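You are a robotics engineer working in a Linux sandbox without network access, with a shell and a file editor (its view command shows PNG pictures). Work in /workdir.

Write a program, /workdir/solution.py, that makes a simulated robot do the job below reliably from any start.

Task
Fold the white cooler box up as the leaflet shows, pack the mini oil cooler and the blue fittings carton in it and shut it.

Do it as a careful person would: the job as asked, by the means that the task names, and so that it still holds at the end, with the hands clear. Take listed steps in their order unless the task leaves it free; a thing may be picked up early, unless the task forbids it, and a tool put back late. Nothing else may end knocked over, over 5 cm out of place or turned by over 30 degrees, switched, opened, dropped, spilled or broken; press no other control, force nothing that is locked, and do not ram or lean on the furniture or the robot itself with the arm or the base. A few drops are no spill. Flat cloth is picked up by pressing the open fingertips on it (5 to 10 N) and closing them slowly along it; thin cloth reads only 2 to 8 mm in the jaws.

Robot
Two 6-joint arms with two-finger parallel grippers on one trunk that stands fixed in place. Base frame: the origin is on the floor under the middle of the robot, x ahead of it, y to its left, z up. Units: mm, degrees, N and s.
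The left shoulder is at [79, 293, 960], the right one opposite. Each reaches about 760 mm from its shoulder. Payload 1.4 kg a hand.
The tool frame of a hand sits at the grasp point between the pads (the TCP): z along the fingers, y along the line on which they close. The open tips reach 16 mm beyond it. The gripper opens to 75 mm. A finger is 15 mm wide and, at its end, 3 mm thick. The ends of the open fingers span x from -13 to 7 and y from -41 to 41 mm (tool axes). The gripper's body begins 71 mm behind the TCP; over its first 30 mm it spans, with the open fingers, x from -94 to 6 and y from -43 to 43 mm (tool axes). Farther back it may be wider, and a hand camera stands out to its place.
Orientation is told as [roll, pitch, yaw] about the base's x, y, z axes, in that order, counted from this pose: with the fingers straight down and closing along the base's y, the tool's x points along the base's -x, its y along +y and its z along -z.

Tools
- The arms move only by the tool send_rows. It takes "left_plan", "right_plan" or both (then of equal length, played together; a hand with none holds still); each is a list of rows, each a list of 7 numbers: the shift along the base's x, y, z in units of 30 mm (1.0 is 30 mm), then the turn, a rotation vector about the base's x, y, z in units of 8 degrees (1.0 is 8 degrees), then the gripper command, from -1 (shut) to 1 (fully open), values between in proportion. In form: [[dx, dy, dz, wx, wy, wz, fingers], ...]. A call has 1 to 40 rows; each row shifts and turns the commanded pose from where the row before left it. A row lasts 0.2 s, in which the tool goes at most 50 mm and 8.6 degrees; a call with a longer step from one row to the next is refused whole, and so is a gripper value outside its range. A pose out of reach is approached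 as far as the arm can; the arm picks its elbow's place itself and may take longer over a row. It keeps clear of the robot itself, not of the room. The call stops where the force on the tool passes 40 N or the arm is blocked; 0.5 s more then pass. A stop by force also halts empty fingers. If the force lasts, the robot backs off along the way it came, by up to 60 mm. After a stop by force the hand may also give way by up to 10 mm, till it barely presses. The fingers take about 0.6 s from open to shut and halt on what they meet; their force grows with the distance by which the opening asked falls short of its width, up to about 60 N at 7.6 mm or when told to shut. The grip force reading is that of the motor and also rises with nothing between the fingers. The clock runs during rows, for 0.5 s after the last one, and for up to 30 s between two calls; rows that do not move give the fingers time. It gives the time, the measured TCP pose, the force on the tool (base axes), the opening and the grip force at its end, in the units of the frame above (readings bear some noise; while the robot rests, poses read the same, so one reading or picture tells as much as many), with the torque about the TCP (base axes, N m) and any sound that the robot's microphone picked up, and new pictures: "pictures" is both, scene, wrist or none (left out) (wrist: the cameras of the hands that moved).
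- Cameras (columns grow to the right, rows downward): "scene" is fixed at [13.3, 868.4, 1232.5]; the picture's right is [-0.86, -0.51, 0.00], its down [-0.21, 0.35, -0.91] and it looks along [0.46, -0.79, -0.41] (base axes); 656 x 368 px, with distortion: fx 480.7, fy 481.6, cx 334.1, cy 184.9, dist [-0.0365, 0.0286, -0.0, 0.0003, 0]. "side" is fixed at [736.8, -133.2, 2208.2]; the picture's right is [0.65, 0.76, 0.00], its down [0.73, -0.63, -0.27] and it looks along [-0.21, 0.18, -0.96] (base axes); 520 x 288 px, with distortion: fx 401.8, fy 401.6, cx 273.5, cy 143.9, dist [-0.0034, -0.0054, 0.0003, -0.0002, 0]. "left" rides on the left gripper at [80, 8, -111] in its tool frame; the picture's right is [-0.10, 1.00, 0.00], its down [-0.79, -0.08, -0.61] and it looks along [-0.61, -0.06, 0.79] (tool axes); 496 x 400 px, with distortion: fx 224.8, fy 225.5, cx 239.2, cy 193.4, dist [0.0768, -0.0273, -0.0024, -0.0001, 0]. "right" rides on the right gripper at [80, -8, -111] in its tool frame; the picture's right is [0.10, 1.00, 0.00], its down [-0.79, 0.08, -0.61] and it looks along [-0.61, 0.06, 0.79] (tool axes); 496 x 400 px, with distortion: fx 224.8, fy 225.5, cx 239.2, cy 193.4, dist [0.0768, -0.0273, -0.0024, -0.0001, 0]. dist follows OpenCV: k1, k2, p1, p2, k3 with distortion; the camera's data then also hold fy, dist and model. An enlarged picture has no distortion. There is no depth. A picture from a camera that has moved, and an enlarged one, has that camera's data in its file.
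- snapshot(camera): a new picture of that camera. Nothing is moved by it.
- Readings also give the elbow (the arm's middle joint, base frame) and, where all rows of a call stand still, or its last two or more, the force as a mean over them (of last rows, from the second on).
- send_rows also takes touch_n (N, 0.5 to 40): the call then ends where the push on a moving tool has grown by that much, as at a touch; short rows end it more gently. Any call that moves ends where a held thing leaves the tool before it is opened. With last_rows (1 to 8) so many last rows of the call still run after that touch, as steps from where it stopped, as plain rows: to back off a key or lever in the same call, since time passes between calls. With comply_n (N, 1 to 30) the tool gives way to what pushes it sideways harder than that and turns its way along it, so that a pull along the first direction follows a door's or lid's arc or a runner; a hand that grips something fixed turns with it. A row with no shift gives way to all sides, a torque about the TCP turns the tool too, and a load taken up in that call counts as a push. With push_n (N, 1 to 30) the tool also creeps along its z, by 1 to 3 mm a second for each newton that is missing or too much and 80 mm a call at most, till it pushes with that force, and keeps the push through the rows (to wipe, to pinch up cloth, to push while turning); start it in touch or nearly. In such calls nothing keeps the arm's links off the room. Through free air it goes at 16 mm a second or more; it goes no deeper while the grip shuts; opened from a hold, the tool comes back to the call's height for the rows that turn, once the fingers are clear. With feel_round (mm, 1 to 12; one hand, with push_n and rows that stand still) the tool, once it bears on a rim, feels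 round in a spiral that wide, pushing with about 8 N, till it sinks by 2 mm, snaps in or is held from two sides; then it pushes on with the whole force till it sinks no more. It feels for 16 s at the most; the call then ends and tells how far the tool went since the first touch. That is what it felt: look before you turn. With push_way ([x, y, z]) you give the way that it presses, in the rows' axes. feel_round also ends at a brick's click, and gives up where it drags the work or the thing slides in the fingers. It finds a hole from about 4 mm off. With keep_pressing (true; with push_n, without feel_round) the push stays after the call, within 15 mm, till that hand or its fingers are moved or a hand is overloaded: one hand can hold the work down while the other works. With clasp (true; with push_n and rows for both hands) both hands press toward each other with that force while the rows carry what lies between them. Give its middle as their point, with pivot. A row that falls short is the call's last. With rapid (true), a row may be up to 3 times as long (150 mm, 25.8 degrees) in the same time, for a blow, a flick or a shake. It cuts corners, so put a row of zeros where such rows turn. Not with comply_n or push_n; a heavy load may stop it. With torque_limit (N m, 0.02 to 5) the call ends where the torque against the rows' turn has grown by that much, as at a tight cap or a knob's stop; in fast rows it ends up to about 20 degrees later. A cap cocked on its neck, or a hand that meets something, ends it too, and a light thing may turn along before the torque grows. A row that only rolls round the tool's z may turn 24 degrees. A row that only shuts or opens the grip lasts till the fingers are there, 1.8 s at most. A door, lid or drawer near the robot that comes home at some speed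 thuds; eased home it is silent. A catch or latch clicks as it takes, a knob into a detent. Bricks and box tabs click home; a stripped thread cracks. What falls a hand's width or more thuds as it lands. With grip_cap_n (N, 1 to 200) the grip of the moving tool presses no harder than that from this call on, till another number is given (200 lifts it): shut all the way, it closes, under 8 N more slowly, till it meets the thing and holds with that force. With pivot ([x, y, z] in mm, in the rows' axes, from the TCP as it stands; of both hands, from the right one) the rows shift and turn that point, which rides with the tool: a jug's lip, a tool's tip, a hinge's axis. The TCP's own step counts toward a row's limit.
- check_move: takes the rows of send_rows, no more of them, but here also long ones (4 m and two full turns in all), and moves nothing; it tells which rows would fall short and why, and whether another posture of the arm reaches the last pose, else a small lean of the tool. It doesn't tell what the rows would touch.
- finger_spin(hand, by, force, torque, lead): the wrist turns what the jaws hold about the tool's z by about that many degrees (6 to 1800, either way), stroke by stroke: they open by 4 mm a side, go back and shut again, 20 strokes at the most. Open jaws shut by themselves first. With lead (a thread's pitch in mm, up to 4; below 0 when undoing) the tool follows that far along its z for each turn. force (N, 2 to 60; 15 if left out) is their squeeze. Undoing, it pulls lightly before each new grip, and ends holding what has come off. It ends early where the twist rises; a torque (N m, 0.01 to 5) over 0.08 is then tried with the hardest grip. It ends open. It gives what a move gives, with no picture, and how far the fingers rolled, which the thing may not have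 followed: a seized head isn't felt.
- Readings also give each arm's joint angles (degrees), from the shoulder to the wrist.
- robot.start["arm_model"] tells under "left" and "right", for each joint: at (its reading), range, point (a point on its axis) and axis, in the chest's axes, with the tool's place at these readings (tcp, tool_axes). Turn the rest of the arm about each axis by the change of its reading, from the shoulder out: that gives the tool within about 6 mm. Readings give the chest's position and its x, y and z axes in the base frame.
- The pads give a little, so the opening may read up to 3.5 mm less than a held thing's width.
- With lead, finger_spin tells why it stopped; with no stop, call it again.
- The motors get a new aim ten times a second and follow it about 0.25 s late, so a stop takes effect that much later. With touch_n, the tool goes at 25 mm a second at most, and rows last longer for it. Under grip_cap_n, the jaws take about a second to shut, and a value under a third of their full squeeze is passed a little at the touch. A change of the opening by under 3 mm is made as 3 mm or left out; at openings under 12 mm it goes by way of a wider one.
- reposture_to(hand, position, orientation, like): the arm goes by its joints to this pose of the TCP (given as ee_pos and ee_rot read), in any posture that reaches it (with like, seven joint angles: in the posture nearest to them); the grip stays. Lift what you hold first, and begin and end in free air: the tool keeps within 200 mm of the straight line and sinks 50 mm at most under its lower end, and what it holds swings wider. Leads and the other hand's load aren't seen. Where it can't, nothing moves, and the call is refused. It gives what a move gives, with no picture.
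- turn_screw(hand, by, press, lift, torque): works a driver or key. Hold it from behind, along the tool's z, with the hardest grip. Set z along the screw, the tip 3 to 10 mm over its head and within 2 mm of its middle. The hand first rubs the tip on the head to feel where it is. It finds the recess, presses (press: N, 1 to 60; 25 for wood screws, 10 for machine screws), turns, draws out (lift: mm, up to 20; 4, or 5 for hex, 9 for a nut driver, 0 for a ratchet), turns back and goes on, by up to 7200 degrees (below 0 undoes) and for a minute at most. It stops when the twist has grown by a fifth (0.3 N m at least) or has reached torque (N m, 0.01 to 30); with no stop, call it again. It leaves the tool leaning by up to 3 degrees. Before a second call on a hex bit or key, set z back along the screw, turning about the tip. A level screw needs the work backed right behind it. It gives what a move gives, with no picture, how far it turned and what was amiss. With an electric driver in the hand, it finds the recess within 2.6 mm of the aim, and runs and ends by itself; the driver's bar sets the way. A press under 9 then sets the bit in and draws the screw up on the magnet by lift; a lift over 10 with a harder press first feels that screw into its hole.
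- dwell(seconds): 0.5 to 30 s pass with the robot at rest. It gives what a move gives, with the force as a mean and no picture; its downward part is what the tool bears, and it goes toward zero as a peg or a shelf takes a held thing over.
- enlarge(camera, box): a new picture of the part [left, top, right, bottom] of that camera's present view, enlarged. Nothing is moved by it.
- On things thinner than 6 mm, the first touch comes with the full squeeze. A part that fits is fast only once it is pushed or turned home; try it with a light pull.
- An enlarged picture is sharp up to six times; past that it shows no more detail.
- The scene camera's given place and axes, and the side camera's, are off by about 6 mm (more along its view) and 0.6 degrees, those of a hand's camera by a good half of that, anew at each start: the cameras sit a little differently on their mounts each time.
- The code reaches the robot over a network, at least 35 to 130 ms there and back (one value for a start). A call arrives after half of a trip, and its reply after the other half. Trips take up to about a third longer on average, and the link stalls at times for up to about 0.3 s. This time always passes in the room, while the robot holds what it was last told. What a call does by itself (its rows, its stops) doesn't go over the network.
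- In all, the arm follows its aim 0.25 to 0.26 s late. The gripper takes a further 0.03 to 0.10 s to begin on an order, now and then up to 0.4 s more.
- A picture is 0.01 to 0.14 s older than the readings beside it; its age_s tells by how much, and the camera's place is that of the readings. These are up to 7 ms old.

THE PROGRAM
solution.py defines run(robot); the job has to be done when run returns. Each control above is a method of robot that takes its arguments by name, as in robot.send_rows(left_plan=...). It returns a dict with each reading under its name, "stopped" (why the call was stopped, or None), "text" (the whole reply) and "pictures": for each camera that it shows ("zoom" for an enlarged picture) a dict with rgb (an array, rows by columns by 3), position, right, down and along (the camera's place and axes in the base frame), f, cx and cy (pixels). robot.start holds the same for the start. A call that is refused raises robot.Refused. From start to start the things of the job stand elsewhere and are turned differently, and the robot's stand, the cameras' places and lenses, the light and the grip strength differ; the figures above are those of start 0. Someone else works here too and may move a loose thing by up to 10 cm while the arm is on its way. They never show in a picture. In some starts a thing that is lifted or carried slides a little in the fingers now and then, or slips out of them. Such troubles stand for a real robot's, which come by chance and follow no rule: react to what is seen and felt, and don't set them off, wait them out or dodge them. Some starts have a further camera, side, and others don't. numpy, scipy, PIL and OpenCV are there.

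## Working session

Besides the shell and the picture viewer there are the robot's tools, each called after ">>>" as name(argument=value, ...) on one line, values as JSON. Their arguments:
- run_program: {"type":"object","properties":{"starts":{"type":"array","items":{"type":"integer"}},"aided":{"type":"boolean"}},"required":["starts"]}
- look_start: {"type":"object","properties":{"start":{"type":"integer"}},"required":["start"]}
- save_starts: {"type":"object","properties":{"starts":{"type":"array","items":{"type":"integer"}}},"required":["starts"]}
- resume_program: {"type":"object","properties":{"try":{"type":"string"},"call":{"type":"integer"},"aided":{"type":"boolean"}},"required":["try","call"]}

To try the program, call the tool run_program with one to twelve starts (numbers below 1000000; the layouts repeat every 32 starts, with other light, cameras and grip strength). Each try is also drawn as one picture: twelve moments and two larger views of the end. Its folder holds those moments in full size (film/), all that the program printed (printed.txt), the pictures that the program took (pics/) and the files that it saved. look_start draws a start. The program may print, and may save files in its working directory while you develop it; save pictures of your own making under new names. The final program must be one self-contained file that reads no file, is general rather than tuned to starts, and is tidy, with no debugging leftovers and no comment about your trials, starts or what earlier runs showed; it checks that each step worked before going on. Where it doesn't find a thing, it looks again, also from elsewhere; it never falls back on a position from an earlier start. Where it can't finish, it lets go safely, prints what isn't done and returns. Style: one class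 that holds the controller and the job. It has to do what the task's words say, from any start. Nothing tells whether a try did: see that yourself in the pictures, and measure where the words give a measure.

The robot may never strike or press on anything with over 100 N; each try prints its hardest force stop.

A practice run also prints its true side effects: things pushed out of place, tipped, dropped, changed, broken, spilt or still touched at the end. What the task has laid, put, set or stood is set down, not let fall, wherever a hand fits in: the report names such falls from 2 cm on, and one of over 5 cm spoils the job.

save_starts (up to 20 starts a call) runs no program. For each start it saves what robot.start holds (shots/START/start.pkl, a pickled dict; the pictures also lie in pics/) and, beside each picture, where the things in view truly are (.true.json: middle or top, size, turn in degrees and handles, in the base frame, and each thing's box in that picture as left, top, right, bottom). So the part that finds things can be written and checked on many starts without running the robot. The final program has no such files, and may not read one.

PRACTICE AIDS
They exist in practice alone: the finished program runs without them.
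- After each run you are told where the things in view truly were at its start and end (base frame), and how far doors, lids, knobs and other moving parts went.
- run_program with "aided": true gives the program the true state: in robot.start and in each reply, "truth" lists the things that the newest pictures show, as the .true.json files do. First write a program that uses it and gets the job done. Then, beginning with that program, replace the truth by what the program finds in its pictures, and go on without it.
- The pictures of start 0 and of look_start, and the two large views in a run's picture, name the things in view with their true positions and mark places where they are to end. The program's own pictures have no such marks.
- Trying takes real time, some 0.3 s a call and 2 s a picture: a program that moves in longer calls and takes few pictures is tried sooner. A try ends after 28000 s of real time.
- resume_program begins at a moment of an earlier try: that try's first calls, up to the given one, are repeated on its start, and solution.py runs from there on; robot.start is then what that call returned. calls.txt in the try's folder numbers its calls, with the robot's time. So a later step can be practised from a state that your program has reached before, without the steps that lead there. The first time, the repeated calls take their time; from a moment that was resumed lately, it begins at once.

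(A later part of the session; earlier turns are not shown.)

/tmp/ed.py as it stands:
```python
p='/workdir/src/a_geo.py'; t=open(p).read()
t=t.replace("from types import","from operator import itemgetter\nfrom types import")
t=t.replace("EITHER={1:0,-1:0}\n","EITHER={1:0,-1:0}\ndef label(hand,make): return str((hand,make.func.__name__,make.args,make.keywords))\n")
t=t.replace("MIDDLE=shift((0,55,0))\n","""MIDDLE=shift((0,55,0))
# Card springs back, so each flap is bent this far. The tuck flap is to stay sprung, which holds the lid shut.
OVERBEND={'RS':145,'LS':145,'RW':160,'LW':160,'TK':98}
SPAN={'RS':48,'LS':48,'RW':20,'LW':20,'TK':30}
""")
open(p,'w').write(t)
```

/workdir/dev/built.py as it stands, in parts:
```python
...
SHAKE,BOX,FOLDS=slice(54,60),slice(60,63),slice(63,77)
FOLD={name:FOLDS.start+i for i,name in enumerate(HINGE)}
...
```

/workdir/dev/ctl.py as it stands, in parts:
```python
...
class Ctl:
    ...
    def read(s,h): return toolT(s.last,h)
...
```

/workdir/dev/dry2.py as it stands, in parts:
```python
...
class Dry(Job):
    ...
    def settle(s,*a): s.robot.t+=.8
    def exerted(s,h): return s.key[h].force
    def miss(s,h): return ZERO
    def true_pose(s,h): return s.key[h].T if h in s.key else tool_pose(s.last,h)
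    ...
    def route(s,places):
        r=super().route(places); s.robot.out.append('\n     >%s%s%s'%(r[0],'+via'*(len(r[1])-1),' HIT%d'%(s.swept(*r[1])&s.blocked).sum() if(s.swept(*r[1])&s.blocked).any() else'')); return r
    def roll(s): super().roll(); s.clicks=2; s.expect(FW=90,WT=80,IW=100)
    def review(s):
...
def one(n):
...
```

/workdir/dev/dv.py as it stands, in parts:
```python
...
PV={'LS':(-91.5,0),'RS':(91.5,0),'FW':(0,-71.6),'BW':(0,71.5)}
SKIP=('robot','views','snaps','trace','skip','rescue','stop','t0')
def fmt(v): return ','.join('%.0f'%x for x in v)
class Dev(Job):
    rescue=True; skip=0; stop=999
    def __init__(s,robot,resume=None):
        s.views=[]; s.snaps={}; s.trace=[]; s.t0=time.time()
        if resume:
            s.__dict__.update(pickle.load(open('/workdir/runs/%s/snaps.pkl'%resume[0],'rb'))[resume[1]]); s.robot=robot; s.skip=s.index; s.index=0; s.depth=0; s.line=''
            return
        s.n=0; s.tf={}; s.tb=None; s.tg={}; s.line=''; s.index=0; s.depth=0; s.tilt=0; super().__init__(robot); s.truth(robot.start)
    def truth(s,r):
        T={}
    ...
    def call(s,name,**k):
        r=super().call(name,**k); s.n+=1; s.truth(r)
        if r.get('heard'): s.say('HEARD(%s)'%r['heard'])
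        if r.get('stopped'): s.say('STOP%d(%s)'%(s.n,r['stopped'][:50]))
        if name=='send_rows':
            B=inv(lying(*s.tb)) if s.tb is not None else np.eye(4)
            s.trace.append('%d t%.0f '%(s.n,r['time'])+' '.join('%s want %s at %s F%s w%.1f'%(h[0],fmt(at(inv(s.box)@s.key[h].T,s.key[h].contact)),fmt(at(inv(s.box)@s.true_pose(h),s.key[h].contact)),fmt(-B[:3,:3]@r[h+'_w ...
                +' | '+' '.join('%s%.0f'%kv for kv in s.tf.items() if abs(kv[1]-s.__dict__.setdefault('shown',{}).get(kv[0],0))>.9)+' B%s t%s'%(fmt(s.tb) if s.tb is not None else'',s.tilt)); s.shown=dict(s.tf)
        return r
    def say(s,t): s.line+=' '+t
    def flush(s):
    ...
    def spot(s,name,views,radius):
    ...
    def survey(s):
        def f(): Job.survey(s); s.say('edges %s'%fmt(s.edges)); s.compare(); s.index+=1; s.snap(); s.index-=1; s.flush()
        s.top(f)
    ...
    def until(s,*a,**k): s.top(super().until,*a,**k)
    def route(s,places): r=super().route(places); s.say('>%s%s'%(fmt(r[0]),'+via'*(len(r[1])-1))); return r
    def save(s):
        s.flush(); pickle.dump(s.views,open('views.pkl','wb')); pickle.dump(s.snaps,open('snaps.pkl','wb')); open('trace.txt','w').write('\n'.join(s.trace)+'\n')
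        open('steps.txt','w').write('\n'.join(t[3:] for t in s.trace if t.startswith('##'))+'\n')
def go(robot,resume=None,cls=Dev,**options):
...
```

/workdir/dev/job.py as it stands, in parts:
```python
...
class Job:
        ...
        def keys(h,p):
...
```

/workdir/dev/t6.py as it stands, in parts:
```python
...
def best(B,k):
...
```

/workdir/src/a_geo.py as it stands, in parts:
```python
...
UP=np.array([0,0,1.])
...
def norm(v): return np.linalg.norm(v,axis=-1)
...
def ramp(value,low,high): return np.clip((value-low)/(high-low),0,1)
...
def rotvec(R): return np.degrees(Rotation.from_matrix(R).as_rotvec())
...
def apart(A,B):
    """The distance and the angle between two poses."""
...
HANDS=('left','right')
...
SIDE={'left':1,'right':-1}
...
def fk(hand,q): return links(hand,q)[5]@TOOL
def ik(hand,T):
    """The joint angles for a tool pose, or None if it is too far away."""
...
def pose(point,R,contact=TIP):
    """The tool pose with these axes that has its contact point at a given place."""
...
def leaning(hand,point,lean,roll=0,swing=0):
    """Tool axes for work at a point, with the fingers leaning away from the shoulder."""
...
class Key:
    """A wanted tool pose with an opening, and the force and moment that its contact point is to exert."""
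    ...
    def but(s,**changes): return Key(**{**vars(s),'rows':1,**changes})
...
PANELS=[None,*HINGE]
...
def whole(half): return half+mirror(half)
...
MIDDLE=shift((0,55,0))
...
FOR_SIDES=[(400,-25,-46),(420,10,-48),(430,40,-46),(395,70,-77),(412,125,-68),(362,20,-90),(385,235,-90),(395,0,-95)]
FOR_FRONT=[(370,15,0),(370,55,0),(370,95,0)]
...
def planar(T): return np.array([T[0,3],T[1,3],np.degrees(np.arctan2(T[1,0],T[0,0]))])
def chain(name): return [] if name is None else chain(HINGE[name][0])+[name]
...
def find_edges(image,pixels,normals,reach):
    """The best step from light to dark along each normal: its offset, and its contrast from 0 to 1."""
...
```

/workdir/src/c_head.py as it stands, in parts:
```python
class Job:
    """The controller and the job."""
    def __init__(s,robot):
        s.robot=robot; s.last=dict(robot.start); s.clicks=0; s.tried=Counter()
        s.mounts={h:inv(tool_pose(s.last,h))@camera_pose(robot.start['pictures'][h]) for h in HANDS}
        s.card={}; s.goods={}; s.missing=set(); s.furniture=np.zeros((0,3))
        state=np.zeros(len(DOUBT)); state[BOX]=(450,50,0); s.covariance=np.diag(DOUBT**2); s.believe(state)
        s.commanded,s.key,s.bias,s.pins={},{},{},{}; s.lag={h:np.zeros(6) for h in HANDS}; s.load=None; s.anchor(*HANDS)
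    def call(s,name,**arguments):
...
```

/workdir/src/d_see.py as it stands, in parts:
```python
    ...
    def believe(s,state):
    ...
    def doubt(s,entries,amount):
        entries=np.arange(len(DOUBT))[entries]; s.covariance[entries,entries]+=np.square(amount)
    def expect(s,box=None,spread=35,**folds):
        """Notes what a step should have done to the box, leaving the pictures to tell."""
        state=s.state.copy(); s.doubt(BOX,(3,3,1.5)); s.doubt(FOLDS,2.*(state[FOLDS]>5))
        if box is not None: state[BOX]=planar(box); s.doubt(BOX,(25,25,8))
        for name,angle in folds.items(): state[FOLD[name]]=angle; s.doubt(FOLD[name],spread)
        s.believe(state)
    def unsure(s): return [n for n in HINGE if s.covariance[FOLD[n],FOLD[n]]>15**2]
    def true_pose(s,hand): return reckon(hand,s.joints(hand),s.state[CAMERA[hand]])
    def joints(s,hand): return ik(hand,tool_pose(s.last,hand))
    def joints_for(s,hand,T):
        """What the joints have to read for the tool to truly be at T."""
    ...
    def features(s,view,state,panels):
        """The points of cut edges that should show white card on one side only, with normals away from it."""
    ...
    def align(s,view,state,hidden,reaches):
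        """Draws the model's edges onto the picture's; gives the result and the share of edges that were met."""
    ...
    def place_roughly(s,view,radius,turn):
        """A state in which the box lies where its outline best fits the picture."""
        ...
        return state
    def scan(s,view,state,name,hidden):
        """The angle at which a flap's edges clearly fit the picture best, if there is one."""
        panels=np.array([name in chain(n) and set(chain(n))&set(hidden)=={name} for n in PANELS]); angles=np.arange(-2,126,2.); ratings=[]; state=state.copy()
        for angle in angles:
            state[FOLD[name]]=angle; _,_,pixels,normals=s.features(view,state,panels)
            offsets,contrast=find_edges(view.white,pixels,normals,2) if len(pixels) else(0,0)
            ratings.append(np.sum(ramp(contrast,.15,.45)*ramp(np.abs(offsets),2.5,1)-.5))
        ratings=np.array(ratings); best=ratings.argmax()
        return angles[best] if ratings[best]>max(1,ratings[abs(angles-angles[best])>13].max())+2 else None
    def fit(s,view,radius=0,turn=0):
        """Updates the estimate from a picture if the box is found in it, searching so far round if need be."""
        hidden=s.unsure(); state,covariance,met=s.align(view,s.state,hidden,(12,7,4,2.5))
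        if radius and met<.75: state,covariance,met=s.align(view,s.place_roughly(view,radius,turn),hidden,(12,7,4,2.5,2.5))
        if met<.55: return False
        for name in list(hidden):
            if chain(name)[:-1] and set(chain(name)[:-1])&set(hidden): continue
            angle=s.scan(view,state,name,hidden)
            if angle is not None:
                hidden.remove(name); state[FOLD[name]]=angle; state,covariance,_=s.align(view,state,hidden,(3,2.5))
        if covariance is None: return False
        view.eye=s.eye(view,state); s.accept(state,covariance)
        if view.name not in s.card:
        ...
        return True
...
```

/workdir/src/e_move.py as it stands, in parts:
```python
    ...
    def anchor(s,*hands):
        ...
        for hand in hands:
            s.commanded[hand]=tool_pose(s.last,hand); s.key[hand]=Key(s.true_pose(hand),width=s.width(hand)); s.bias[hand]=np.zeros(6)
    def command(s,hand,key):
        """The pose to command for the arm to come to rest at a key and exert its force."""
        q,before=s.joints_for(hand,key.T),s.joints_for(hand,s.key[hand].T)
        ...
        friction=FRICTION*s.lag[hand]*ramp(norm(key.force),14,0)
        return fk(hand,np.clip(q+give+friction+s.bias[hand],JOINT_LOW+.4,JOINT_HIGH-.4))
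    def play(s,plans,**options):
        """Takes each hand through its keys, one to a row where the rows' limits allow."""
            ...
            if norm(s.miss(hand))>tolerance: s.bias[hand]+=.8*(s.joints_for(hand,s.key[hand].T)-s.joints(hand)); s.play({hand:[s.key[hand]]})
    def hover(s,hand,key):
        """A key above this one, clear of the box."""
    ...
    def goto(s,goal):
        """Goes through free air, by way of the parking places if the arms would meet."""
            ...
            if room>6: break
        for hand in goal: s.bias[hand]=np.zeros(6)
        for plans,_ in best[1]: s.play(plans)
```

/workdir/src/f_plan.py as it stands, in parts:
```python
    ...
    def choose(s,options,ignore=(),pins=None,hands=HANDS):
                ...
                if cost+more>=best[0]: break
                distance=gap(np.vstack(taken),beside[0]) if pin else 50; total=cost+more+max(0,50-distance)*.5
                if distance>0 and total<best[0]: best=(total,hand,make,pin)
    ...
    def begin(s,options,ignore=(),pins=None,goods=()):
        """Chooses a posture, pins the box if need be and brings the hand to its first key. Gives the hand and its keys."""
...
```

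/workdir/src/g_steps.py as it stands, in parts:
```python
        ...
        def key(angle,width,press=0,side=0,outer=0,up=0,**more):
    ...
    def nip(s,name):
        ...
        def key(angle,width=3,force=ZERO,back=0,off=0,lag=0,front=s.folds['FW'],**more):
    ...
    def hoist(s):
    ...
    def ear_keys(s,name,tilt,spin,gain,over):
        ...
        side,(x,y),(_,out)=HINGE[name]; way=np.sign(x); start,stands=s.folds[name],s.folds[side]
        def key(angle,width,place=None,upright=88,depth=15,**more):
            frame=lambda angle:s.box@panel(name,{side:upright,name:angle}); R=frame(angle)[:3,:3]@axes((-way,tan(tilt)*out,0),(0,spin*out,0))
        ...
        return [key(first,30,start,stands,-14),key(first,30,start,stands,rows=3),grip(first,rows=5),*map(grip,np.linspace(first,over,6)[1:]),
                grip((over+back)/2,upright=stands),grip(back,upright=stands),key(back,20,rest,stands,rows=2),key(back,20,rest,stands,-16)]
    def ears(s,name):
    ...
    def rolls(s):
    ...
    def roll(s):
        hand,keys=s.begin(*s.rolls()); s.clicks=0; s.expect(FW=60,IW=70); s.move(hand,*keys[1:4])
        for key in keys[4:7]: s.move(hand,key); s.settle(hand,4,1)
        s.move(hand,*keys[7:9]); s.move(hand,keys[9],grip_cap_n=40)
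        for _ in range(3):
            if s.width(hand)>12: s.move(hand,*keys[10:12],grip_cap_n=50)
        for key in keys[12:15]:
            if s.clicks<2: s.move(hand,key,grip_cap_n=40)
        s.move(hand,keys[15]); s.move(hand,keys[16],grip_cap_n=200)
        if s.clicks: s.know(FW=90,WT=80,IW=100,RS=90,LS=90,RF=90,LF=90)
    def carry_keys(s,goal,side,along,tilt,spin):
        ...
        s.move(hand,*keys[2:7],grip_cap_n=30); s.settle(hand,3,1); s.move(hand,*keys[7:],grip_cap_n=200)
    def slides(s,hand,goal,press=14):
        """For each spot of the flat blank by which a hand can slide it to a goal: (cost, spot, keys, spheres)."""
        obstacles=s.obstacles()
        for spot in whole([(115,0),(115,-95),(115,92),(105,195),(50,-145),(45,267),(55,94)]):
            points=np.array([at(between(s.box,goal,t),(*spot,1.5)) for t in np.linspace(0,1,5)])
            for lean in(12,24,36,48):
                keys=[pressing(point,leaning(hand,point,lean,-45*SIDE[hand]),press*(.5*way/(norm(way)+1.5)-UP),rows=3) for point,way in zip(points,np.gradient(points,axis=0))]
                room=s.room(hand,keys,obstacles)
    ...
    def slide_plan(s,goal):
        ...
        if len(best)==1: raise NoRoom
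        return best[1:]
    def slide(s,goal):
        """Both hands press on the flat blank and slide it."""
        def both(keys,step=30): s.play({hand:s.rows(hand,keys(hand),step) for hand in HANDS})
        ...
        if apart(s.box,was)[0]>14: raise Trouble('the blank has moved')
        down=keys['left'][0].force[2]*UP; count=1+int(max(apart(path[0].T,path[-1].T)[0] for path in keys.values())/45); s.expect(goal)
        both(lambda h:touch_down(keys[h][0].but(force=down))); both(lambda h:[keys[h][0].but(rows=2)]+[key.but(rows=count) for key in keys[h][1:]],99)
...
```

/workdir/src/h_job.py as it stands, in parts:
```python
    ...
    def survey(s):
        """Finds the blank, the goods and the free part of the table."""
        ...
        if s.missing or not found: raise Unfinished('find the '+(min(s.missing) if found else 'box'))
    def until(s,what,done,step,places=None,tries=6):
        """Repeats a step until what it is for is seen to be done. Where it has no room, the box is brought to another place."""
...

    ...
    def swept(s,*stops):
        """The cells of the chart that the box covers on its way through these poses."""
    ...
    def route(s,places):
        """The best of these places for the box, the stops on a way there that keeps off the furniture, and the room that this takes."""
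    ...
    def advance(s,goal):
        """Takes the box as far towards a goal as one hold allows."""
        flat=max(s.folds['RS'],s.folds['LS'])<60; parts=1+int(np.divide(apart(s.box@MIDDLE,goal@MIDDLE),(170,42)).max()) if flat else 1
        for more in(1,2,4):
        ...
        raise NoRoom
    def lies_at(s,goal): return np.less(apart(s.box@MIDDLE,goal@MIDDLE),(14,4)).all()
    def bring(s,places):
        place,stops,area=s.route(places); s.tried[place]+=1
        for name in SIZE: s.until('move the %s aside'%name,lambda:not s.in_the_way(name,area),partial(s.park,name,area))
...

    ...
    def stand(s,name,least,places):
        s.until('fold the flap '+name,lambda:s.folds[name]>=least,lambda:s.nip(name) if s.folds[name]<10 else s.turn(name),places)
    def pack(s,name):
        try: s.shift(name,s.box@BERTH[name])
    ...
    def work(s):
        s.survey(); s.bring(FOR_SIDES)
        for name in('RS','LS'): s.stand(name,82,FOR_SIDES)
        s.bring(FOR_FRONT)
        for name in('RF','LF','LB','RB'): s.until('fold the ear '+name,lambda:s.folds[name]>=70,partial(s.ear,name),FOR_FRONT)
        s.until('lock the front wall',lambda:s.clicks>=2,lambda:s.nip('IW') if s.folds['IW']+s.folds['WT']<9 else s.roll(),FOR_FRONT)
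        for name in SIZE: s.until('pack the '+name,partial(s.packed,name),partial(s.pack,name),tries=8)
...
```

```bash
cd /workdir; python3 - <<'E'
import re
def sub(p,*pairs):
    t=open(p).read()
    for a,b in pairs:
        assert t.count(a)==1,(p,a,t.count(a)); t=t.replace(a,b)
    open(p,'w').write(t)
open('dev/ed.py','w').write('''def sub(p,*pairs):
    p='/workdir/'+p; t=open(p).read()
    for a,b in pairs:
        assert t.count(a)==1,(p,a,t.count(a)); t=t.replace(a,b)
    open(p,'w').write(t)
def span(p,start,end,new):
    p='/workdir/'+p; t=open(p).read(); assert t.count(start)==1,(start,t.count(start)); a=t.index(start); b=t.index(end,a+1) if end else len(t); open(p,'w').write(t[:a]+new+t[b:])
''')
import sys; sys.path.insert(0,'dev'); from ed import *
sub('src/c_head.py',("s.commanded,s.key,s.bias,s.pins={},{},{},{}","s.commanded,s.key,s.pins={},{},{}"))
sub('src/e_move.py',("; s.bias[hand]=np.zeros(6)\n    def command","\n    def command"),("q+give+friction+s.bias[hand]","q+give+friction"),
 ("        for hand in goal: s.bias[hand]=np.zeros(6)\n        for plans,_ in best[1]: s.play(plans)\n","        for plans,_ in best[1]: s.play(plans)\n        for hand in goal: s.trim(hand,.6)\n"))
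span('src/e_move.py',"    def exerted(","    def hover(",'''    def trim(s,hand,share):
        """Has the next command make up for a share of what the joints fall short."""
        short=s.joints_for(hand,s.key[hand].T)-s.joints(hand); s.commanded[hand]=fk(hand,ik(hand,s.commanded[hand])-share*short)
    def settle(s,hand,tolerance=1.5,tries=2):
        for _ in range(tries):
            if norm(s.miss(hand))>tolerance: s.trim(hand,.8); s.play({hand:[s.key[hand]]})
''')
span('src/d_see.py',"    def expect(","    def unsure(",'''    def expect(s,box=None,spread=35,**folds):
        """Notes what a step should have done to the box, leaving the pictures to tell."""
        state=s.state.copy(); s.doubt(BOX,(3,3,1.5)); s.doubt(FOLDS,2.*(state[FOLDS]>5)*(np.diag(s.covariance)[FOLDS]<4**2))
        if box is not None: state[BOX]=planar(box); s.doubt(BOX,(25,25,8))
        for name,angle in folds.items():
            i=FOLD[name]; state[i]=angle; s.covariance[i]=s.covariance[:,i]=0; s.doubt(i,spread)
        s.believe(state)
''')
span('src/d_see.py',"    def scan(","        if covariance is None: return False",'''    def scan(s,view,state,names):
        """A state with the angles of these folds at which their flaps' edges clearly fit the picture best, if there is one."""
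        panels=np.array([bool(set(chain(n))&set(names)) for n in PANELS]); step,reach=(2,2) if len(names)==1 else(5,4)
        angles=np.array(list(itertools.product(np.arange(-2,116.,step),repeat=len(names)))); states=np.tile(state,(len(angles),1)); states[:,[FOLD[n] for n in names]]=angles; ratings=[]
        for state in states:
            _,_,pixels,normals=s.features(view,state,panels); offsets,contrast=find_edges(view.white,pixels,normals,reach) if len(pixels) else(0,0)
            ratings.append(np.sum(ramp(contrast,.15,.45)*ramp(np.abs(offsets),reach+.5,reach/2)-.5))
        ratings=np.array(ratings); best=ratings.argmax()
        return states[best] if ratings[best]>max(1,ratings[norm(angles-angles[best])>6.5*step].max())+2 else None
    def fit(s,view,radius=0,turn=0):
        """Updates the estimate from a picture if the box is found in it, searching so far round if need be."""
        hidden=s.unsure(); state,covariance,met=s.align(view,s.state,hidden,(12,7,4,2.5))
        if radius and met<.75:
            searched=s.align(view,s.place_roughly(view,radius,turn),hidden,(12,7,4,2.5,2.5))
            if searched[2]>met: state,covariance,met=searched
        if met<.55: return False
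        for root in{chain(name)[0] for name in hidden}:
            names=[name for name in hidden if chain(name)[0]==root][:2]; scanned=s.scan(view,state,names)
            if scanned is not None:
                hidden=[name for name in hidden if name not in names]; state,covariance,_=s.align(view,scanned,hidden,(2+len(names)**2,3,2.5))
''')
sub('src/g_steps.py',("if s.clicks: s.know(FW","if s.clicks: s.expect(spread=3,FW"),
 ("hand,keys=s.begin(*s.rolls()); s.clicks=0; s.expect(FW=60,IW=70);","hand,keys=s.begin(*s.rolls()); s.clicks=0; s.expect(spread=14,WT=25); s.expect(FW=60,IW=70);"),
 ("upright=88,depth=15","upright=90,depth=15"),
 ("grip((over+back)/2,upright=stands),grip(back,upright=stands),key(back,20,rest,stands,rows=2),key(back,20,rest,stands,-16)]","grip((over+back)/2),grip(back,force=-2.5*UP,rows=5),key(back,20,rest,rows=2),key(back,20,rest,depth=-16)]"),
 ("def slides(s,hand,goal,press=14):","def slides(s,hand,goal,press=12.5):"),
 ("        for spot in whole([(115,0),(115,-95),(115,92),(105,195),(50,-145),(45,267),(55,94)]):\n","        for spot in whole([(115,0),(115,-95),(115,92),(105,195),(50,-145),(45,267),(55,94)]):\n            if abs(spot[0])>110 and s.folds['RS' if spot[0]>0 else 'LS']>5: continue\n"),
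 ("press*(.5*way/(norm(way)+1.5)-UP)","press*(.62*way/(norm(way)+.7)-UP)"),("for path in keys.values())/45)","for path in keys.values())/35)"),
 ("""        for _ in range(3):
            if max(norm(s.miss(h)) for h in HANDS)>6: both(lambda h:[keys[h][-1].but(force=np.clip(s.exerted(h),-10,10)*(1,1,0)+down,rows=4)])
""",""))
sub('src/f_plan.py',("total=cost+more+max(0,50-distance)*.5","crossed=SIDE[hand]*(beside[0,0,1]-taken[0,0,1]) if pin else 0\n                total=cost+more+max(0,50-distance)*.5+max(0,crossed)*.1"))
t=open('src/a_geo.py').read()
t=re.sub(r'FOR_SIDES=\[.*\]',"FOR_SIDE={'RS':[(375,40,-52),(375,110,-48),(385,220,-105),(350,0,-60)],'LS':[(360,135,-85),(375,215,-80),(370,80,-100),(428,0,-46)]}",t)
t=re.sub(r'FOR_FRONT=\[.*\]','FOR_FRONT=[(360,20,5),(355,45,2)]',t)
open('src/a_geo.py','w').write(t)
sub('src/h_job.py',("places=None,tries=6","places=None,tries=8"),
 ("        return best[1:]\n    def park","        return best\n    def park"),("place,stops,area=s.route(places)","_,place,stops,area=s.route(places)"),
 ("flat=max(s.folds['RS'],s.folds['LS'])<60; parts=1+int(np.divide(apart(s.box@MIDDLE,goal@MIDDLE),(170,42)).max()) if flat else 1","flat=s.is_flat(); parts=1+int(np.divide(apart(s.box@MIDDLE,goal@MIDDLE),(170,42)).max()) if flat else 1"),
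 ("    def lies_at(s,goal): return np.less(apart(s.box@MIDDLE,goal@MIDDLE),(14,4)).all()","    def is_flat(s): return max(s.folds['RS'],s.folds['LS'])<60\n    def lies_at(s,goal): return np.less(apart(s.box@MIDDLE,goal@MIDDLE),(24,6) if s.is_flat() else(12,3.5)).all()"),
 ("s.nip(name) if s.folds[name]<10 else","s.nip(name) if s.folds[name]<15.5 else"),
 ("        s.survey(); s.bring(FOR_SIDES)\n        for name in('RS','LS'): s.stand(name,82,FOR_SIDES)\n","        s.survey()\n        for name in sorted(FOR_SIDE,key=lambda name:s.route(FOR_SIDE[name])[0]): s.bring(FOR_SIDE[name]); s.stand(name,78,FOR_SIDE[name])\n"),
 ("lambda:s.nip('IW') if s.folds['IW']+s.folds['WT']<9 else s.roll(),FOR_FRONT)","s.fold_front,FOR_FRONT,tries=12)"),
 ("    def pack(s,name):","""    def fold_front(s):
        inner=s.folds['WT']+s.folds['IW']
        if s.folds['FW']+inner<15.5: s.nip('IW')
        elif s.folds['FW']<20 or inner<40: s.hoist()
        else: s.roll()
    def pack(s,name):"""))
sub('dev/dv.py',("s.say('>%s%s'%(fmt(r[0]),'+via'*(len(r[1])-1)))","s.say('>%s%s'%(fmt(r[1]),'+via'*(len(r[2])-1)))"),
 ("        if name=='send_rows':\n","        if name=='send_rows':\n            for h in HANDS:\n                if h+'_plan' in k: s.jl.append((s.n,h,ik(h,s.commanded[h]),s.joints_for(h,s.key[h].T),s.joints(h),s.lag[h].copy(),s.key[h].force,s.miss(h)))\n"),
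 ("s.views=[]; s.snaps={};","s.views=[]; s.jl=[]; s.snaps={};"),("SKIP=('robot',","SKIP=('jl','robot',"),
 ("s.flush(); pickle.dump(s.views","s.flush(); pickle.dump(s.jl,open('jl.pkl','wb')); pickle.dump(s.views"),
 ("def f(): Job.survey(s);","def f(): Job.survey(s); s.probe();"),
 ("    def bring(s,places):","""    def probe(s):
        if not s.friction: return
        out=[]
        def goq(Q,n=2):
            P={}
            for h,q in Q.items():
                T=fk(h,q); was=s.commanded[h]; s.commanded[h]=T; P[h+'_plan']=[(np.r_[(T[:3,3]-was[:3,3])/30/n,rotvec(T[:3,:3]@was[:3,:3].T)/8/n,1]).tolist()]*n
            s.call('send_rows',**P)
        for x,y,lean in((330,200,5),(480,160,30)):
            P={h:np.array([x,SIDE[h]*y,850.]) for h in HANDS}; s.goto({h:Key(pose(P[h],leaning(h,P[h],lean)),width=75) for h in HANDS}); Q={h:ik(h,s.commanded[h]) for h in HANDS}; w=np.array([1,1,-1,1,1,1])
            for a in(3,0,None,-3,0,None,.3,.6,.3,0,-.3,-.6,-.9,-1.2,-1.5):
                if a is None: s.call('dwell',seconds=2)
                else: goq({h:Q[h]+a*w for h in HANDS})
                out.append((x,a,{h:(s.joints(h)-Q[h])*w for h in HANDS}))
        pickle.dump(out,open('probe.pkl','wb'))
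    def bring(s,places):"""),("rescue=True; skip=0;","friction=False; rescue=True; skip=0;"))
sub('dev/dry2.py',("    def exerted(s,h): return s.key[h].force\n","    def trim(s,*a): pass\n"),
 ("""r=super().route(places); s.robot.out.append('\\n     >%s%s%s'%(r[0],'+via'*(len(r[1])-1),' HIT%d'%(s.swept(*r[1])&s.blocked).sum() if(s.swept(*r[1])&s.blocked).any() else'')); return r""",
  """r=super().route(places); s.robot.out.append('>%s%s%s'%(r[1],'+via'*(len(r[2])-1),' HIT%d'%(s.swept(*r[2])&s.blocked).sum() if(s.swept(*r[2])&s.blocked).any() else'')); return r"""))
E
export OMP_NUM_THREADS=1; time python3 dev/dry2.py 10 1 2 5 | cut -c1-900
```

```text
10: >(350, 0, -60) >(370, 80, -100) >(350, 0, -60) slide nipRS:R2 turnRS:R2 >(428, 0, -46) carry:R1 nipLS:R2 turnLS:R4 >(355, 45, 2) carry:L0 earRF:R0 earLF:R4 earLB:L4 earRB:L0 nipIW:R0 hoistIW:R7 roll:R1 shiftmi:R4 shiftbl:R0 >(528, 70, 54) carry:L1 nipRW:L0 turnRW:L5 nipLW:L0 turnLW:L1 nipTK:L3 turnTK:L4 >(410, 50, 10) carry:R0 liftTK:L2 push:L0 tuck:R1 stop:L0 | 246 calls 108 pics sim 594 cpu 61
1: >(375, 110, -48) >(428, 0, -46) >(375, 110, -48) shiftbl:R0 slide nipRS:L0 turnRS:R4 >(360, 135, -85) carry:L0 nipLS:L0 turnLS:L2 >(355, 45, 2) carry:R3 earRF:R0 earLF:R4 earLB:L4 earRB:L0 nipIW:R0 hoistIW:R7 roll:R1 NOROOM-shift['mini oil cooler'] dragmi:R3 shiftmi:R4 shiftbl:R0 >(528, 70, 54) carry:L1 nipRW:L0 turnRW:L7 nipLW:L0 turnLW:L1 nipTK:L3 turnTK:L3 >(410, 50, 10) carry:R0 liftTK:L2 push:L0 tuck:R1 stop:L0 | 268 calls 118 pics sim 640 cpu 66
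2: >(385, 220, -105) >(375, 215, -80) shiftbl:R0 slide nipLS:L0 turnLS:L0 >(385, 220, -105) carry:L0 nipRS:L0 turnRS:L4 >(355, 45, 2) shiftmi:R4 shiftbl:R4 carry:R3 earRF:R0 earLF:R4 earLB:L4 earRB:L0 nipIW:R0 hoistIW:R7 roll:R1 shiftmi:R4 shiftbl:R4 >(528, 70, 54) carry:L1 nipRW:L0 turnRW:L6 nipLW:L0 turnLW:L1 nipTK:L3 turnTK:L3 >(410, 50, 10) carry:R0 liftTK:L2 push:L0 tuck:R1 stop:L0 | 279 calls 117 pics sim 649 cpu 61
5: >(375, 110, -48) >(360, 135, -85) >(375, 110, -48) shiftmi:R0 slide nipRS:L0 turnRS:R4 >(360, 135, -85)+via carry:L0 nipLS:L0 turnLS:L2 >(355, 45, 2) carry:R3 earRF:R0 earLF:R4 earLB:L4 earRB:L0 nipIW:R0 hoistIW:R7 roll:R1 shiftmi:R2 shiftbl:R0 >(528, 70, 54) carry:L1 nipRW:L0 turnRW:L7 nipLW:L0 turnLW:L1 nipTK:L3 turnTK:L5 >(410, 50, 10) carry:R0 liftTK:L2 push:L0 tuck:R1 stop:L0 | 269 calls 118 pics sim 640 cpu 59
real	2m7.006s
user	4m4.942s
sys	0m0.340s
```

```bash
cd /workdir; cat > solution.py <<'E'
import sys; sys.path.insert(0,'/workdir/dev')
from dv import *
def run(robot): go(robot,stop=1000,friction=True)
E
```

```text
(no output)
```

>>> run_program(starts=[10,1,2,5], aided=true)

```text
start 10: the program ran to its end; ended at 719 s after 477 calls; force stops 2, the hardest at 40 N; side effects: none; picture: runs/067_start10/film.png
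truly, at the start (base frame, mm): white cooler box middle [433.0, -16.0, 741.0], turned -72.0 degrees; mini oil cooler middle [583.0, -263.0, 753.0], turned 40.0 degrees; white cooler box inside top [435.0, -15.0, 743.0], turned -72.0 degrees; blue fittings carton middle [413.0, -254.0, 753.0], turned 122.0 degrees; folded blue t-shirt middle [482.0, 516.0, 769.0], turned -89.0 degrees; folded blue t-shirt middle [490.0, 507.0, 749.0], turned -91.0 degrees; white cooler box right front ear middle [377.0, -154.0, 741.0], turned to -0.0 degrees (shut 90.0, open 0.0); white cooler box inner wall middle [295.0, -61.0, 741.0], turned to 0.0 degrees (shut 90.0, open 0.0); white cooler box wall top middle [319.0, -53.0, 741.0], turned to -0.0 degrees (shut 90.0, open 0.0); white cooler box right side middle [469.0, -124.0, 741.0], turned to 0.0 degrees (shut 90.0, open 0.0); white cooler box front wall middle [344.0, -45.0, 741.0], turned to -0.0 degrees (shut 90.0, open 0.0); white cooler box left side middle [397.0, 93.0, 741.0], turned to 0.0 degrees (shut 90.0, open 0.0); white cooler box left back ear middle [486.0, 122.0, 741.0], turned to 0.0 degrees (shut 90.0, open 0.0); white cooler box left front ear middle [306.0, 62.0, 741.0], turned to -0.0 degrees (shut 90.0, open 0.0); white cooler box right back ear middle [558.0, -94.0, 741.0], turned to 0.0 degrees (shut 90.0, open 0.0); white cooler box left lid wing middle [577.0, 142.0, 741.0], turned to 0.0 degrees (shut 90.0, open 0.0)
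truly, at the end (base frame, mm): white cooler box middle [365.0, 25.0, 741.0], turned 3.0 degrees; mini oil cooler middle [583.0, -263.0, 753.0], turned 40.0 degrees; white cooler box inside top [364.0, 26.0, 743.0], turned 3.0 degrees; blue fittings carton middle [413.0, -254.0, 753.0], turned 122.0 degrees; white cooler box inner wall middle [369.0, -53.0, 789.0], turned to 82.6 degrees (shut 90.0, open 0.0); white cooler box wall top middle [370.0, -75.0, 781.0], turned to 31.7 degrees (shut 90.0, open 0.0); white cooler box front wall middle [370.0, -61.0, 759.0], turned to 52.5 degrees (shut 90.0, open 0.0); white cooler box left front ear middle [303.0, -50.0, 767.0], turned to 85.7 degrees (shut 90.0, open 0.0); white cooler box left back ear middle [292.0, 90.0, 767.0], turned to 87.0 degrees (shut 90.0, open 0.0); white cooler box right back ear middle [429.0, 99.0, 767.0], turned to 85.6 degrees (shut 90.0, open 0.0); white cooler box right front ear middle [434.0, -41.0, 767.0], turned to 86.8 degrees (shut 90.0, open 0.0); white cooler box back wall middle [359.0, 119.0, 742.0], turned to 0.0 degrees (shut 90.0, open 0.0); white cooler box left side middle [271.0, 19.0, 764.0], turned to 83.3 degrees (shut 90.0, open 0.0); white cooler box right side middle [458.0, 30.0, 764.0], turned to 83.8 degrees (shut 90.0, open 0.0); white cooler box lid middle [354.0, 207.0, 742.0], turned to -0.0 degrees (shut 90.0, open 0.0); white cooler box left lid wing middle [250.0, 204.0, 742.0], turned to 0.3 degrees (shut 90.0, open 0.0)
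truly, parts that move: white cooler box right front ear turns from 90 (shut) to 0 (open) degrees: -0 at the start, -11 to 151.7 on the way, 86.8 at the end; white cooler box inner wall turns from 90 (shut) to 0 (open) degrees: 0 at the start, 0 to 139.7 on the way, 82.6 at the end; white cooler box wall top turns from 90 (shut) to 0 (open) degrees: -0 at the start, -8.2 to 59.8 on the way, 31.7 at the end; white cooler box right side turns from 90 (shut) to 0 (open) degrees: 0 at the start, 0 to 141.4 on the way, 83.8 at the end; white cooler box front wall turns from 90 (shut) to 0 (open) degrees: -0 at the start, -0.6 to 90.9 on the way, 52.5 at the end; white cooler box left side turns from 90 (shut) to 0 (open) degrees: 0 at the start, 0 to 140.4 on the way, 83.3 at the end; white cooler box left back ear turns from 90 (shut) to 0 (open) degrees: 0 at the start, -9.1 to 152 on the way, 87 at the end; white cooler box left front ear turns from 90 (shut) to 0 (open) degrees: -0 at the start, -8.8 to 151.7 on the way, 85.7 at the end
 UNFINISHED Unfinished('lock the front wall') t718 real 1256

start 1: the program ran to its end; ended at 865 s after 552 calls; force stops 2, the hardest at 42 N; side effects: none; picture: runs/067_start1/film.png
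truly, at the start (base frame, mm): white cooler box middle [459.0, 56.0, 741.0], turned 17.0 degrees; mini oil cooler middle [700.0, -159.0, 753.0], turned -178.0 degrees; white cooler box inside top [459.0, 58.0, 743.0], turned 17.0 degrees; blue fittings carton middle [406.0, -182.0, 753.0], turned -140.0 degrees; white cooler box left back ear middle [323.0, 113.0, 741.0], turned to 0.0 degrees (shut 90.0, open 0.0); white cooler box left lid wing middle [307.0, 205.0, 741.0], turned to 0.0 degrees (shut 90.0, open 0.0); white cooler box left side middle [350.0, 24.0, 741.0], turned to 0.0 degrees (shut 90.0, open 0.0); white cooler box back wall middle [432.0, 147.0, 741.0], turned to -0.0 degrees (shut 90.0, open 0.0); white cooler box left front ear middle [378.0, -69.0, 741.0], turned to -0.0 degrees (shut 90.0, open 0.0); white cooler box lid middle [407.0, 232.0, 741.0], turned to 0.0 degrees (shut 90.0, open 0.0); white cooler box lid flap middle [383.0, 313.0, 741.0], turned to 0.0 degrees (shut 90.0, open 0.0); white cooler box inner wall middle [501.0, -83.0, 741.0], turned to 0.0 degrees (shut 90.0, open 0.0); white cooler box wall top middle [494.0, -59.0, 741.0], turned to -0.0 degrees (shut 90.0, open 0.0); white cooler box front wall middle [486.0, -34.0, 741.0], turned to -0.0 degrees (shut 90.0, open 0.0); white cooler box right back ear middle [542.0, 178.0, 741.0], turned to 0.0 degrees (shut 90.0, open 0.0); white cooler box right lid wing middle [506.0, 264.0, 741.0], turned to 0.0 degrees (shut 90.0, open 0.0)
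truly, at the end (base frame, mm): white cooler box middle [332.0, 45.0, 741.0], turned 2.0 degrees; mini oil cooler middle [700.0, -159.0, 753.0], turned -178.0 degrees; white cooler box inside top [332.0, 46.0, 743.0], turned 2.0 degrees; blue fittings carton middle [400.0, -249.0, 753.0], turned -179.0 degrees; white cooler box inner wall middle [335.0, -39.0, 796.0], turned to 74.5 degrees (shut 90.0, open 0.0); white cooler box wall top middle [336.0, -56.0, 780.0], turned to 18.5 degrees (shut 90.0, open 0.0); white cooler box front wall middle [335.0, -41.0, 759.0], turned to 52.0 degrees (shut 90.0, open 0.0); white cooler box left back ear middle [260.0, 112.0, 767.0], turned to 86.9 degrees (shut 90.0, open 0.0); white cooler box left front ear middle [268.0, -27.0, 767.0], turned to 87.5 degrees (shut 90.0, open 0.0); white cooler box right front ear middle [400.0, -23.0, 767.0], turned to 87.1 degrees (shut 90.0, open 0.0); white cooler box back wall middle [329.0, 139.0, 741.0], turned to 0.0 degrees (shut 90.0, open 0.0); white cooler box right back ear middle [399.0, 117.0, 767.0], turned to 86.4 degrees (shut 90.0, open 0.0); white cooler box left side middle [238.0, 41.0, 764.0], turned to 82.8 degrees (shut 90.0, open 0.0); white cooler box right side middle [426.0, 48.0, 764.0], turned to 82.8 degrees (shut 90.0, open 0.0); white cooler box lid middle [325.0, 228.0, 741.0], turned to -0.0 degrees (shut 90.0, open 0.0); white cooler box left lid wing middle [222.0, 227.0, 742.0], turned to 0.2 degrees (shut 90.0, open 0.0)
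truly, parts that move: white cooler box left back ear turns from 90 (shut) to 0 (open) degrees: 0 at the start, -9.7 to 152.3 on the way, 86.9 at the end; white cooler box left lid wing turns from 90 (shut) to 0 (open) degrees: 0 at the start, -0.1 to 0.3 on the way, 0.2 at the end; white cooler box left side turns from 90 (shut) to 0 (open) degrees: 0 at the start, -0.1 to 140.7 on the way, 82.8 at the end; white cooler box back wall turns from 90 (shut) to 0 (open) degrees: -0 at the start, -2.6 to 2.9 on the way, 0 at the end; white cooler box left front ear turns from 90 (shut) to 0 (open) degrees: -0 at the start, -9.4 to 151.2 on the way, 87.5 at the end; white cooler box lid turns from 90 (shut) to 0 (open) degrees: 0 at the start, -0.4 to 2.3 on the way, -0 at the end; white cooler box lid flap turns from 90 (shut) to 0 (open) degrees: 0 at the start, -0.1 to 0.1 on the way, 0.1 at the end; white cooler box inner wall turns from 90 (shut) to 0 (open) degrees: 0 at the start, 0 to 126.1 on the way, 74.5 at the end
 UNFINISHED Unfinished('lock the front wall') t865 real 1522

start 2: the program ran to its end; ended at 790 s after 510 calls; force stops 0; side effects: none; picture: runs/067_start2/film.png
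truly, at the start (base frame, mm): white cooler box middle [399.0, 226.0, 741.0], turned -40.0 degrees; mini oil cooler middle [420.0, -91.0, 753.0], turned 22.0 degrees; white cooler box inside top [400.0, 227.0, 743.0], turned -40.0 degrees; blue fittings carton middle [328.0, 9.0, 753.0], turned 11.0 degrees; white cooler box left side middle [312.0, 300.0, 741.0], turned to 0.0 degrees (shut 90.0, open 0.0); white cooler box left front ear middle [249.0, 226.0, 741.0], turned to -0.0 degrees (shut 90.0, open 0.0); white cooler box left back ear middle [372.0, 371.0, 741.0], turned to 0.0 degrees (shut 90.0, open 0.0); white cooler box front wall middle [337.0, 154.0, 741.0], turned to -0.0 degrees (shut 90.0, open 0.0); white cooler box wall top middle [321.0, 134.0, 741.0], turned to -0.0 degrees (shut 90.0, open 0.0); white cooler box inner wall middle [304.0, 115.0, 741.0], turned to 0.0 degrees (shut 90.0, open 0.0); white cooler box back wall middle [460.0, 297.0, 741.0], turned to -0.0 degrees (shut 90.0, open 0.0); white cooler box left lid wing middle [440.0, 435.0, 741.0], turned to 0.0 degrees (shut 90.0, open 0.0); white cooler box right side middle [485.0, 152.0, 741.0], turned to 0.0 degrees (shut 90.0, open 0.0); white cooler box right front ear middle [423.0, 78.0, 741.0], turned to -0.0 degrees (shut 90.0, open 0.0); white cooler box lid middle [517.0, 365.0, 741.0], turned to 0.0 degrees (shut 90.0, open 0.0); white cooler box right back ear middle [546.0, 223.0, 741.0], turned to 0.0 degrees (shut 90.0, open 0.0)
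truly, at the end (base frame, mm): white cooler box middle [347.0, 91.0, 742.0], turned 2.0 degrees; mini oil cooler middle [576.0, -150.0, 753.0], turned -1.0 degrees; white cooler box inside top [347.0, 92.0, 743.0], turned 2.0 degrees; blue fittings carton middle [560.0, -51.0, 753.0], turned -2.0 degrees; white cooler box right back ear middle [413.0, 162.0, 766.0], turned to 86.6 degrees (shut 90.0, open 0.0); white cooler box right side middle [440.0, 93.0, 764.0], turned to 84.8 degrees (shut 90.0, open 0.0); white cooler box left back ear middle [276.0, 160.0, 767.0], turned to 82.0 degrees (shut 90.0, open 0.0); white cooler box back wall middle [344.0, 185.0, 742.0], turned to -0.1 degrees (shut 90.0, open 0.0); white cooler box inner wall middle [350.0, -17.0, 796.0], turned to 61.8 degrees (shut 90.0, open 0.0); white cooler box lid middle [342.0, 274.0, 742.0], turned to 0.0 degrees (shut 90.0, open 0.0); white cooler box right lid wing middle [446.0, 279.0, 742.0], turned to 0.4 degrees (shut 90.0, open 0.0); white cooler box right front ear middle [414.0, 22.0, 767.0], turned to 86.5 degrees (shut 90.0, open 0.0); white cooler box left side middle [253.0, 88.0, 764.0], turned to 83.5 degrees (shut 90.0, open 0.0); white cooler box wall top middle [350.0, -18.0, 772.0], turned to -0.1 degrees (shut 90.0, open 0.0); white cooler box left front ear middle [283.0, 19.0, 767.0], turned to 86.5 degrees (shut 90.0, open 0.0); white cooler box lid flap middle [340.0, 358.0, 742.0], turned to 0.2 degrees (shut 90.0, open 0.0)
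truly, parts that move: white cooler box left side turns from 90 (shut) to 0 (open) degrees: 0 at the start, 0 to 141.2 on the way, 83.5 at the end; white cooler box left front ear turns from 90 (shut) to 0 (open) degrees: -0 at the start, -10.5 to 152.5 on the way, 86.5 at the end; white cooler box left back ear turns from 90 (shut) to 0 (open) degrees: 0 at the start, -10.8 to 151.4 on the way, 82 at the end; white cooler box front wall turns from 90 (shut) to 0 (open) degrees: -0 at the start, -0.3 to 91.5 on the way, 39.4 at the end; white cooler box wall top turns from 90 (shut) to 0 (open) degrees: -0 at the start, -12.8 to 11.1 on the way, -0.1 at the end; white cooler box inner wall turns from 90 (shut) to 0 (open) degrees: 0 at the start, -0.4 to 118.9 on the way, 61.8 at the end; white cooler box back wall turns from 90 (shut) to 0 (open) degrees: -0 at the start, -3.3 to 2.2 on the way, -0.1 at the end; white cooler box left lid wing turns from 90 (shut) to 0 (open) degrees: 0 at the start, -0.1 to 0.2 on the way, 0.1 at the end
 UNFINISHED Unfinished('lock the front wall') t790 real 1344

start 5: the program ran to its end; ended at 812 s after 517 calls; force stops 1, the hardest at 40 N; side effects: none; picture: runs/067_start5/film.png
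truly, at the start (base frame, mm): white cooler box middle [435.0, 35.0, 741.0], turned 21.0 degrees; mini oil cooler middle [445.0, -208.0, 753.0], turned 168.0 degrees; white cooler box inside top [435.0, 37.0, 743.0], turned 21.0 degrees; blue fittings carton middle [324.0, -217.0, 753.0], turned -93.0 degrees; white cooler box left back ear middle [296.0, 83.0, 741.0], turned to 0.0 degrees (shut 90.0, open 0.0); white cooler box back wall middle [402.0, 124.0, 741.0], turned to -0.0 degrees (shut 90.0, open 0.0); white cooler box left lid wing middle [273.0, 173.0, 741.0], turned to 0.0 degrees (shut 90.0, open 0.0); white cooler box left side middle [329.0, -5.0, 741.0], turned to 0.0 degrees (shut 90.0, open 0.0); white cooler box lid middle [371.0, 207.0, 741.0], turned to 0.0 degrees (shut 90.0, open 0.0); white cooler box lid flap middle [341.0, 286.0, 741.0], turned to 0.0 degrees (shut 90.0, open 0.0); white cooler box left front ear middle [363.0, -95.0, 741.0], turned to -0.0 degrees (shut 90.0, open 0.0); white cooler box right back ear middle [509.0, 163.0, 741.0], turned to 0.0 degrees (shut 90.0, open 0.0); white cooler box right lid wing middle [467.0, 246.0, 741.0], turned to 0.0 degrees (shut 90.0, open 0.0); white cooler box front wall middle [469.0, -53.0, 741.0], turned to -0.0 degrees (shut 90.0, open 0.0); white cooler box right side middle [542.0, 76.0, 741.0], turned to 0.0 degrees (shut 90.0, open 0.0); white cooler box wall top middle [478.0, -77.0, 741.0], turned to -0.0 degrees (shut 90.0, open 0.0)
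truly, at the end (base frame, mm): white cooler box middle [346.0, 132.0, 742.0], turned 5.0 degrees; mini oil cooler middle [486.0, -242.0, 753.0], turned 179.0 degrees; white cooler box inside top [346.0, 133.0, 743.0], turned 5.0 degrees; blue fittings carton middle [324.0, -240.0, 753.0], turned 179.0 degrees; white cooler box inner wall middle [355.0, 23.0, 802.0], turned to 34.4 degrees (shut 90.0, open 0.0); white cooler box wall top middle [355.0, 28.0, 778.0], turned to -0.1 degrees (shut 90.0, open 0.0); white cooler box left back ear middle [264.0, 194.0, 772.0], turned to 87.4 degrees (shut 90.0, open 0.0); white cooler box left front ear middle [278.0, 57.0, 773.0], turned to 88.0 degrees (shut 90.0, open 0.0); white cooler box front wall middle [353.0, 45.0, 758.0], turned to 48.1 degrees (shut 90.0, open 0.0); white cooler box right back ear middle [416.0, 208.0, 772.0], turned to 86.4 degrees (shut 90.0, open 0.0); white cooler box back wall middle [338.0, 226.0, 742.0], turned to -0.1 degrees (shut 90.0, open 0.0); white cooler box left side middle [246.0, 123.0, 762.0], turned to 67.6 degrees (shut 90.0, open 0.0); white cooler box right front ear middle [425.0, 69.0, 773.0], turned to 87.6 degrees (shut 90.0, open 0.0); white cooler box right side middle [446.0, 140.0, 762.0], turned to 67.3 degrees (shut 90.0, open 0.0); white cooler box lid middle [330.0, 314.0, 742.0], turned to 0.0 degrees (shut 90.0, open 0.0); white cooler box left lid wing middle [226.0, 308.0, 742.0], turned to 0.1 degrees (shut 90.0, open 0.0)
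truly, parts that move: white cooler box left back ear turns from 90 (shut) to 0 (open) degrees: 0 at the start, -12.1 to 151.8 on the way, 87.4 at the end; white cooler box back wall turns from 90 (shut) to 0 (open) degrees: -0 at the start, -0.5 to 1.6 on the way, -0.1 at the end; white cooler box left lid wing turns from 90 (shut) to 0 (open) degrees: 0 at the start, -0.1 to 0.2 on the way, 0.1 at the end; white cooler box left side turns from 90 (shut) to 0 (open) degrees: 0 at the start, 0 to 141.8 on the way, 67.6 at the end; white cooler box lid turns from 90 (shut) to 0 (open) degrees: 0 at the start, -0.1 to 0.8 on the way, 0 at the end; white cooler box lid flap turns from 90 (shut) to 0 (open) degrees: 0 at the start, -0.2 to 0.2 on the way, 0.1 at the end; white cooler box left front ear turns from 90 (shut) to 0 (open) degrees: -0 at the start, -11.8 to 152 on the way, 88 at the end; white cooler box right back ear turns from 90 (shut) to 0 (open) degrees: 0 at the start, -10.6 to 150.3 on the way, 86.4 at the end
 UNFINISHED Unfinished('lock the front wall') t810 real 1420
```

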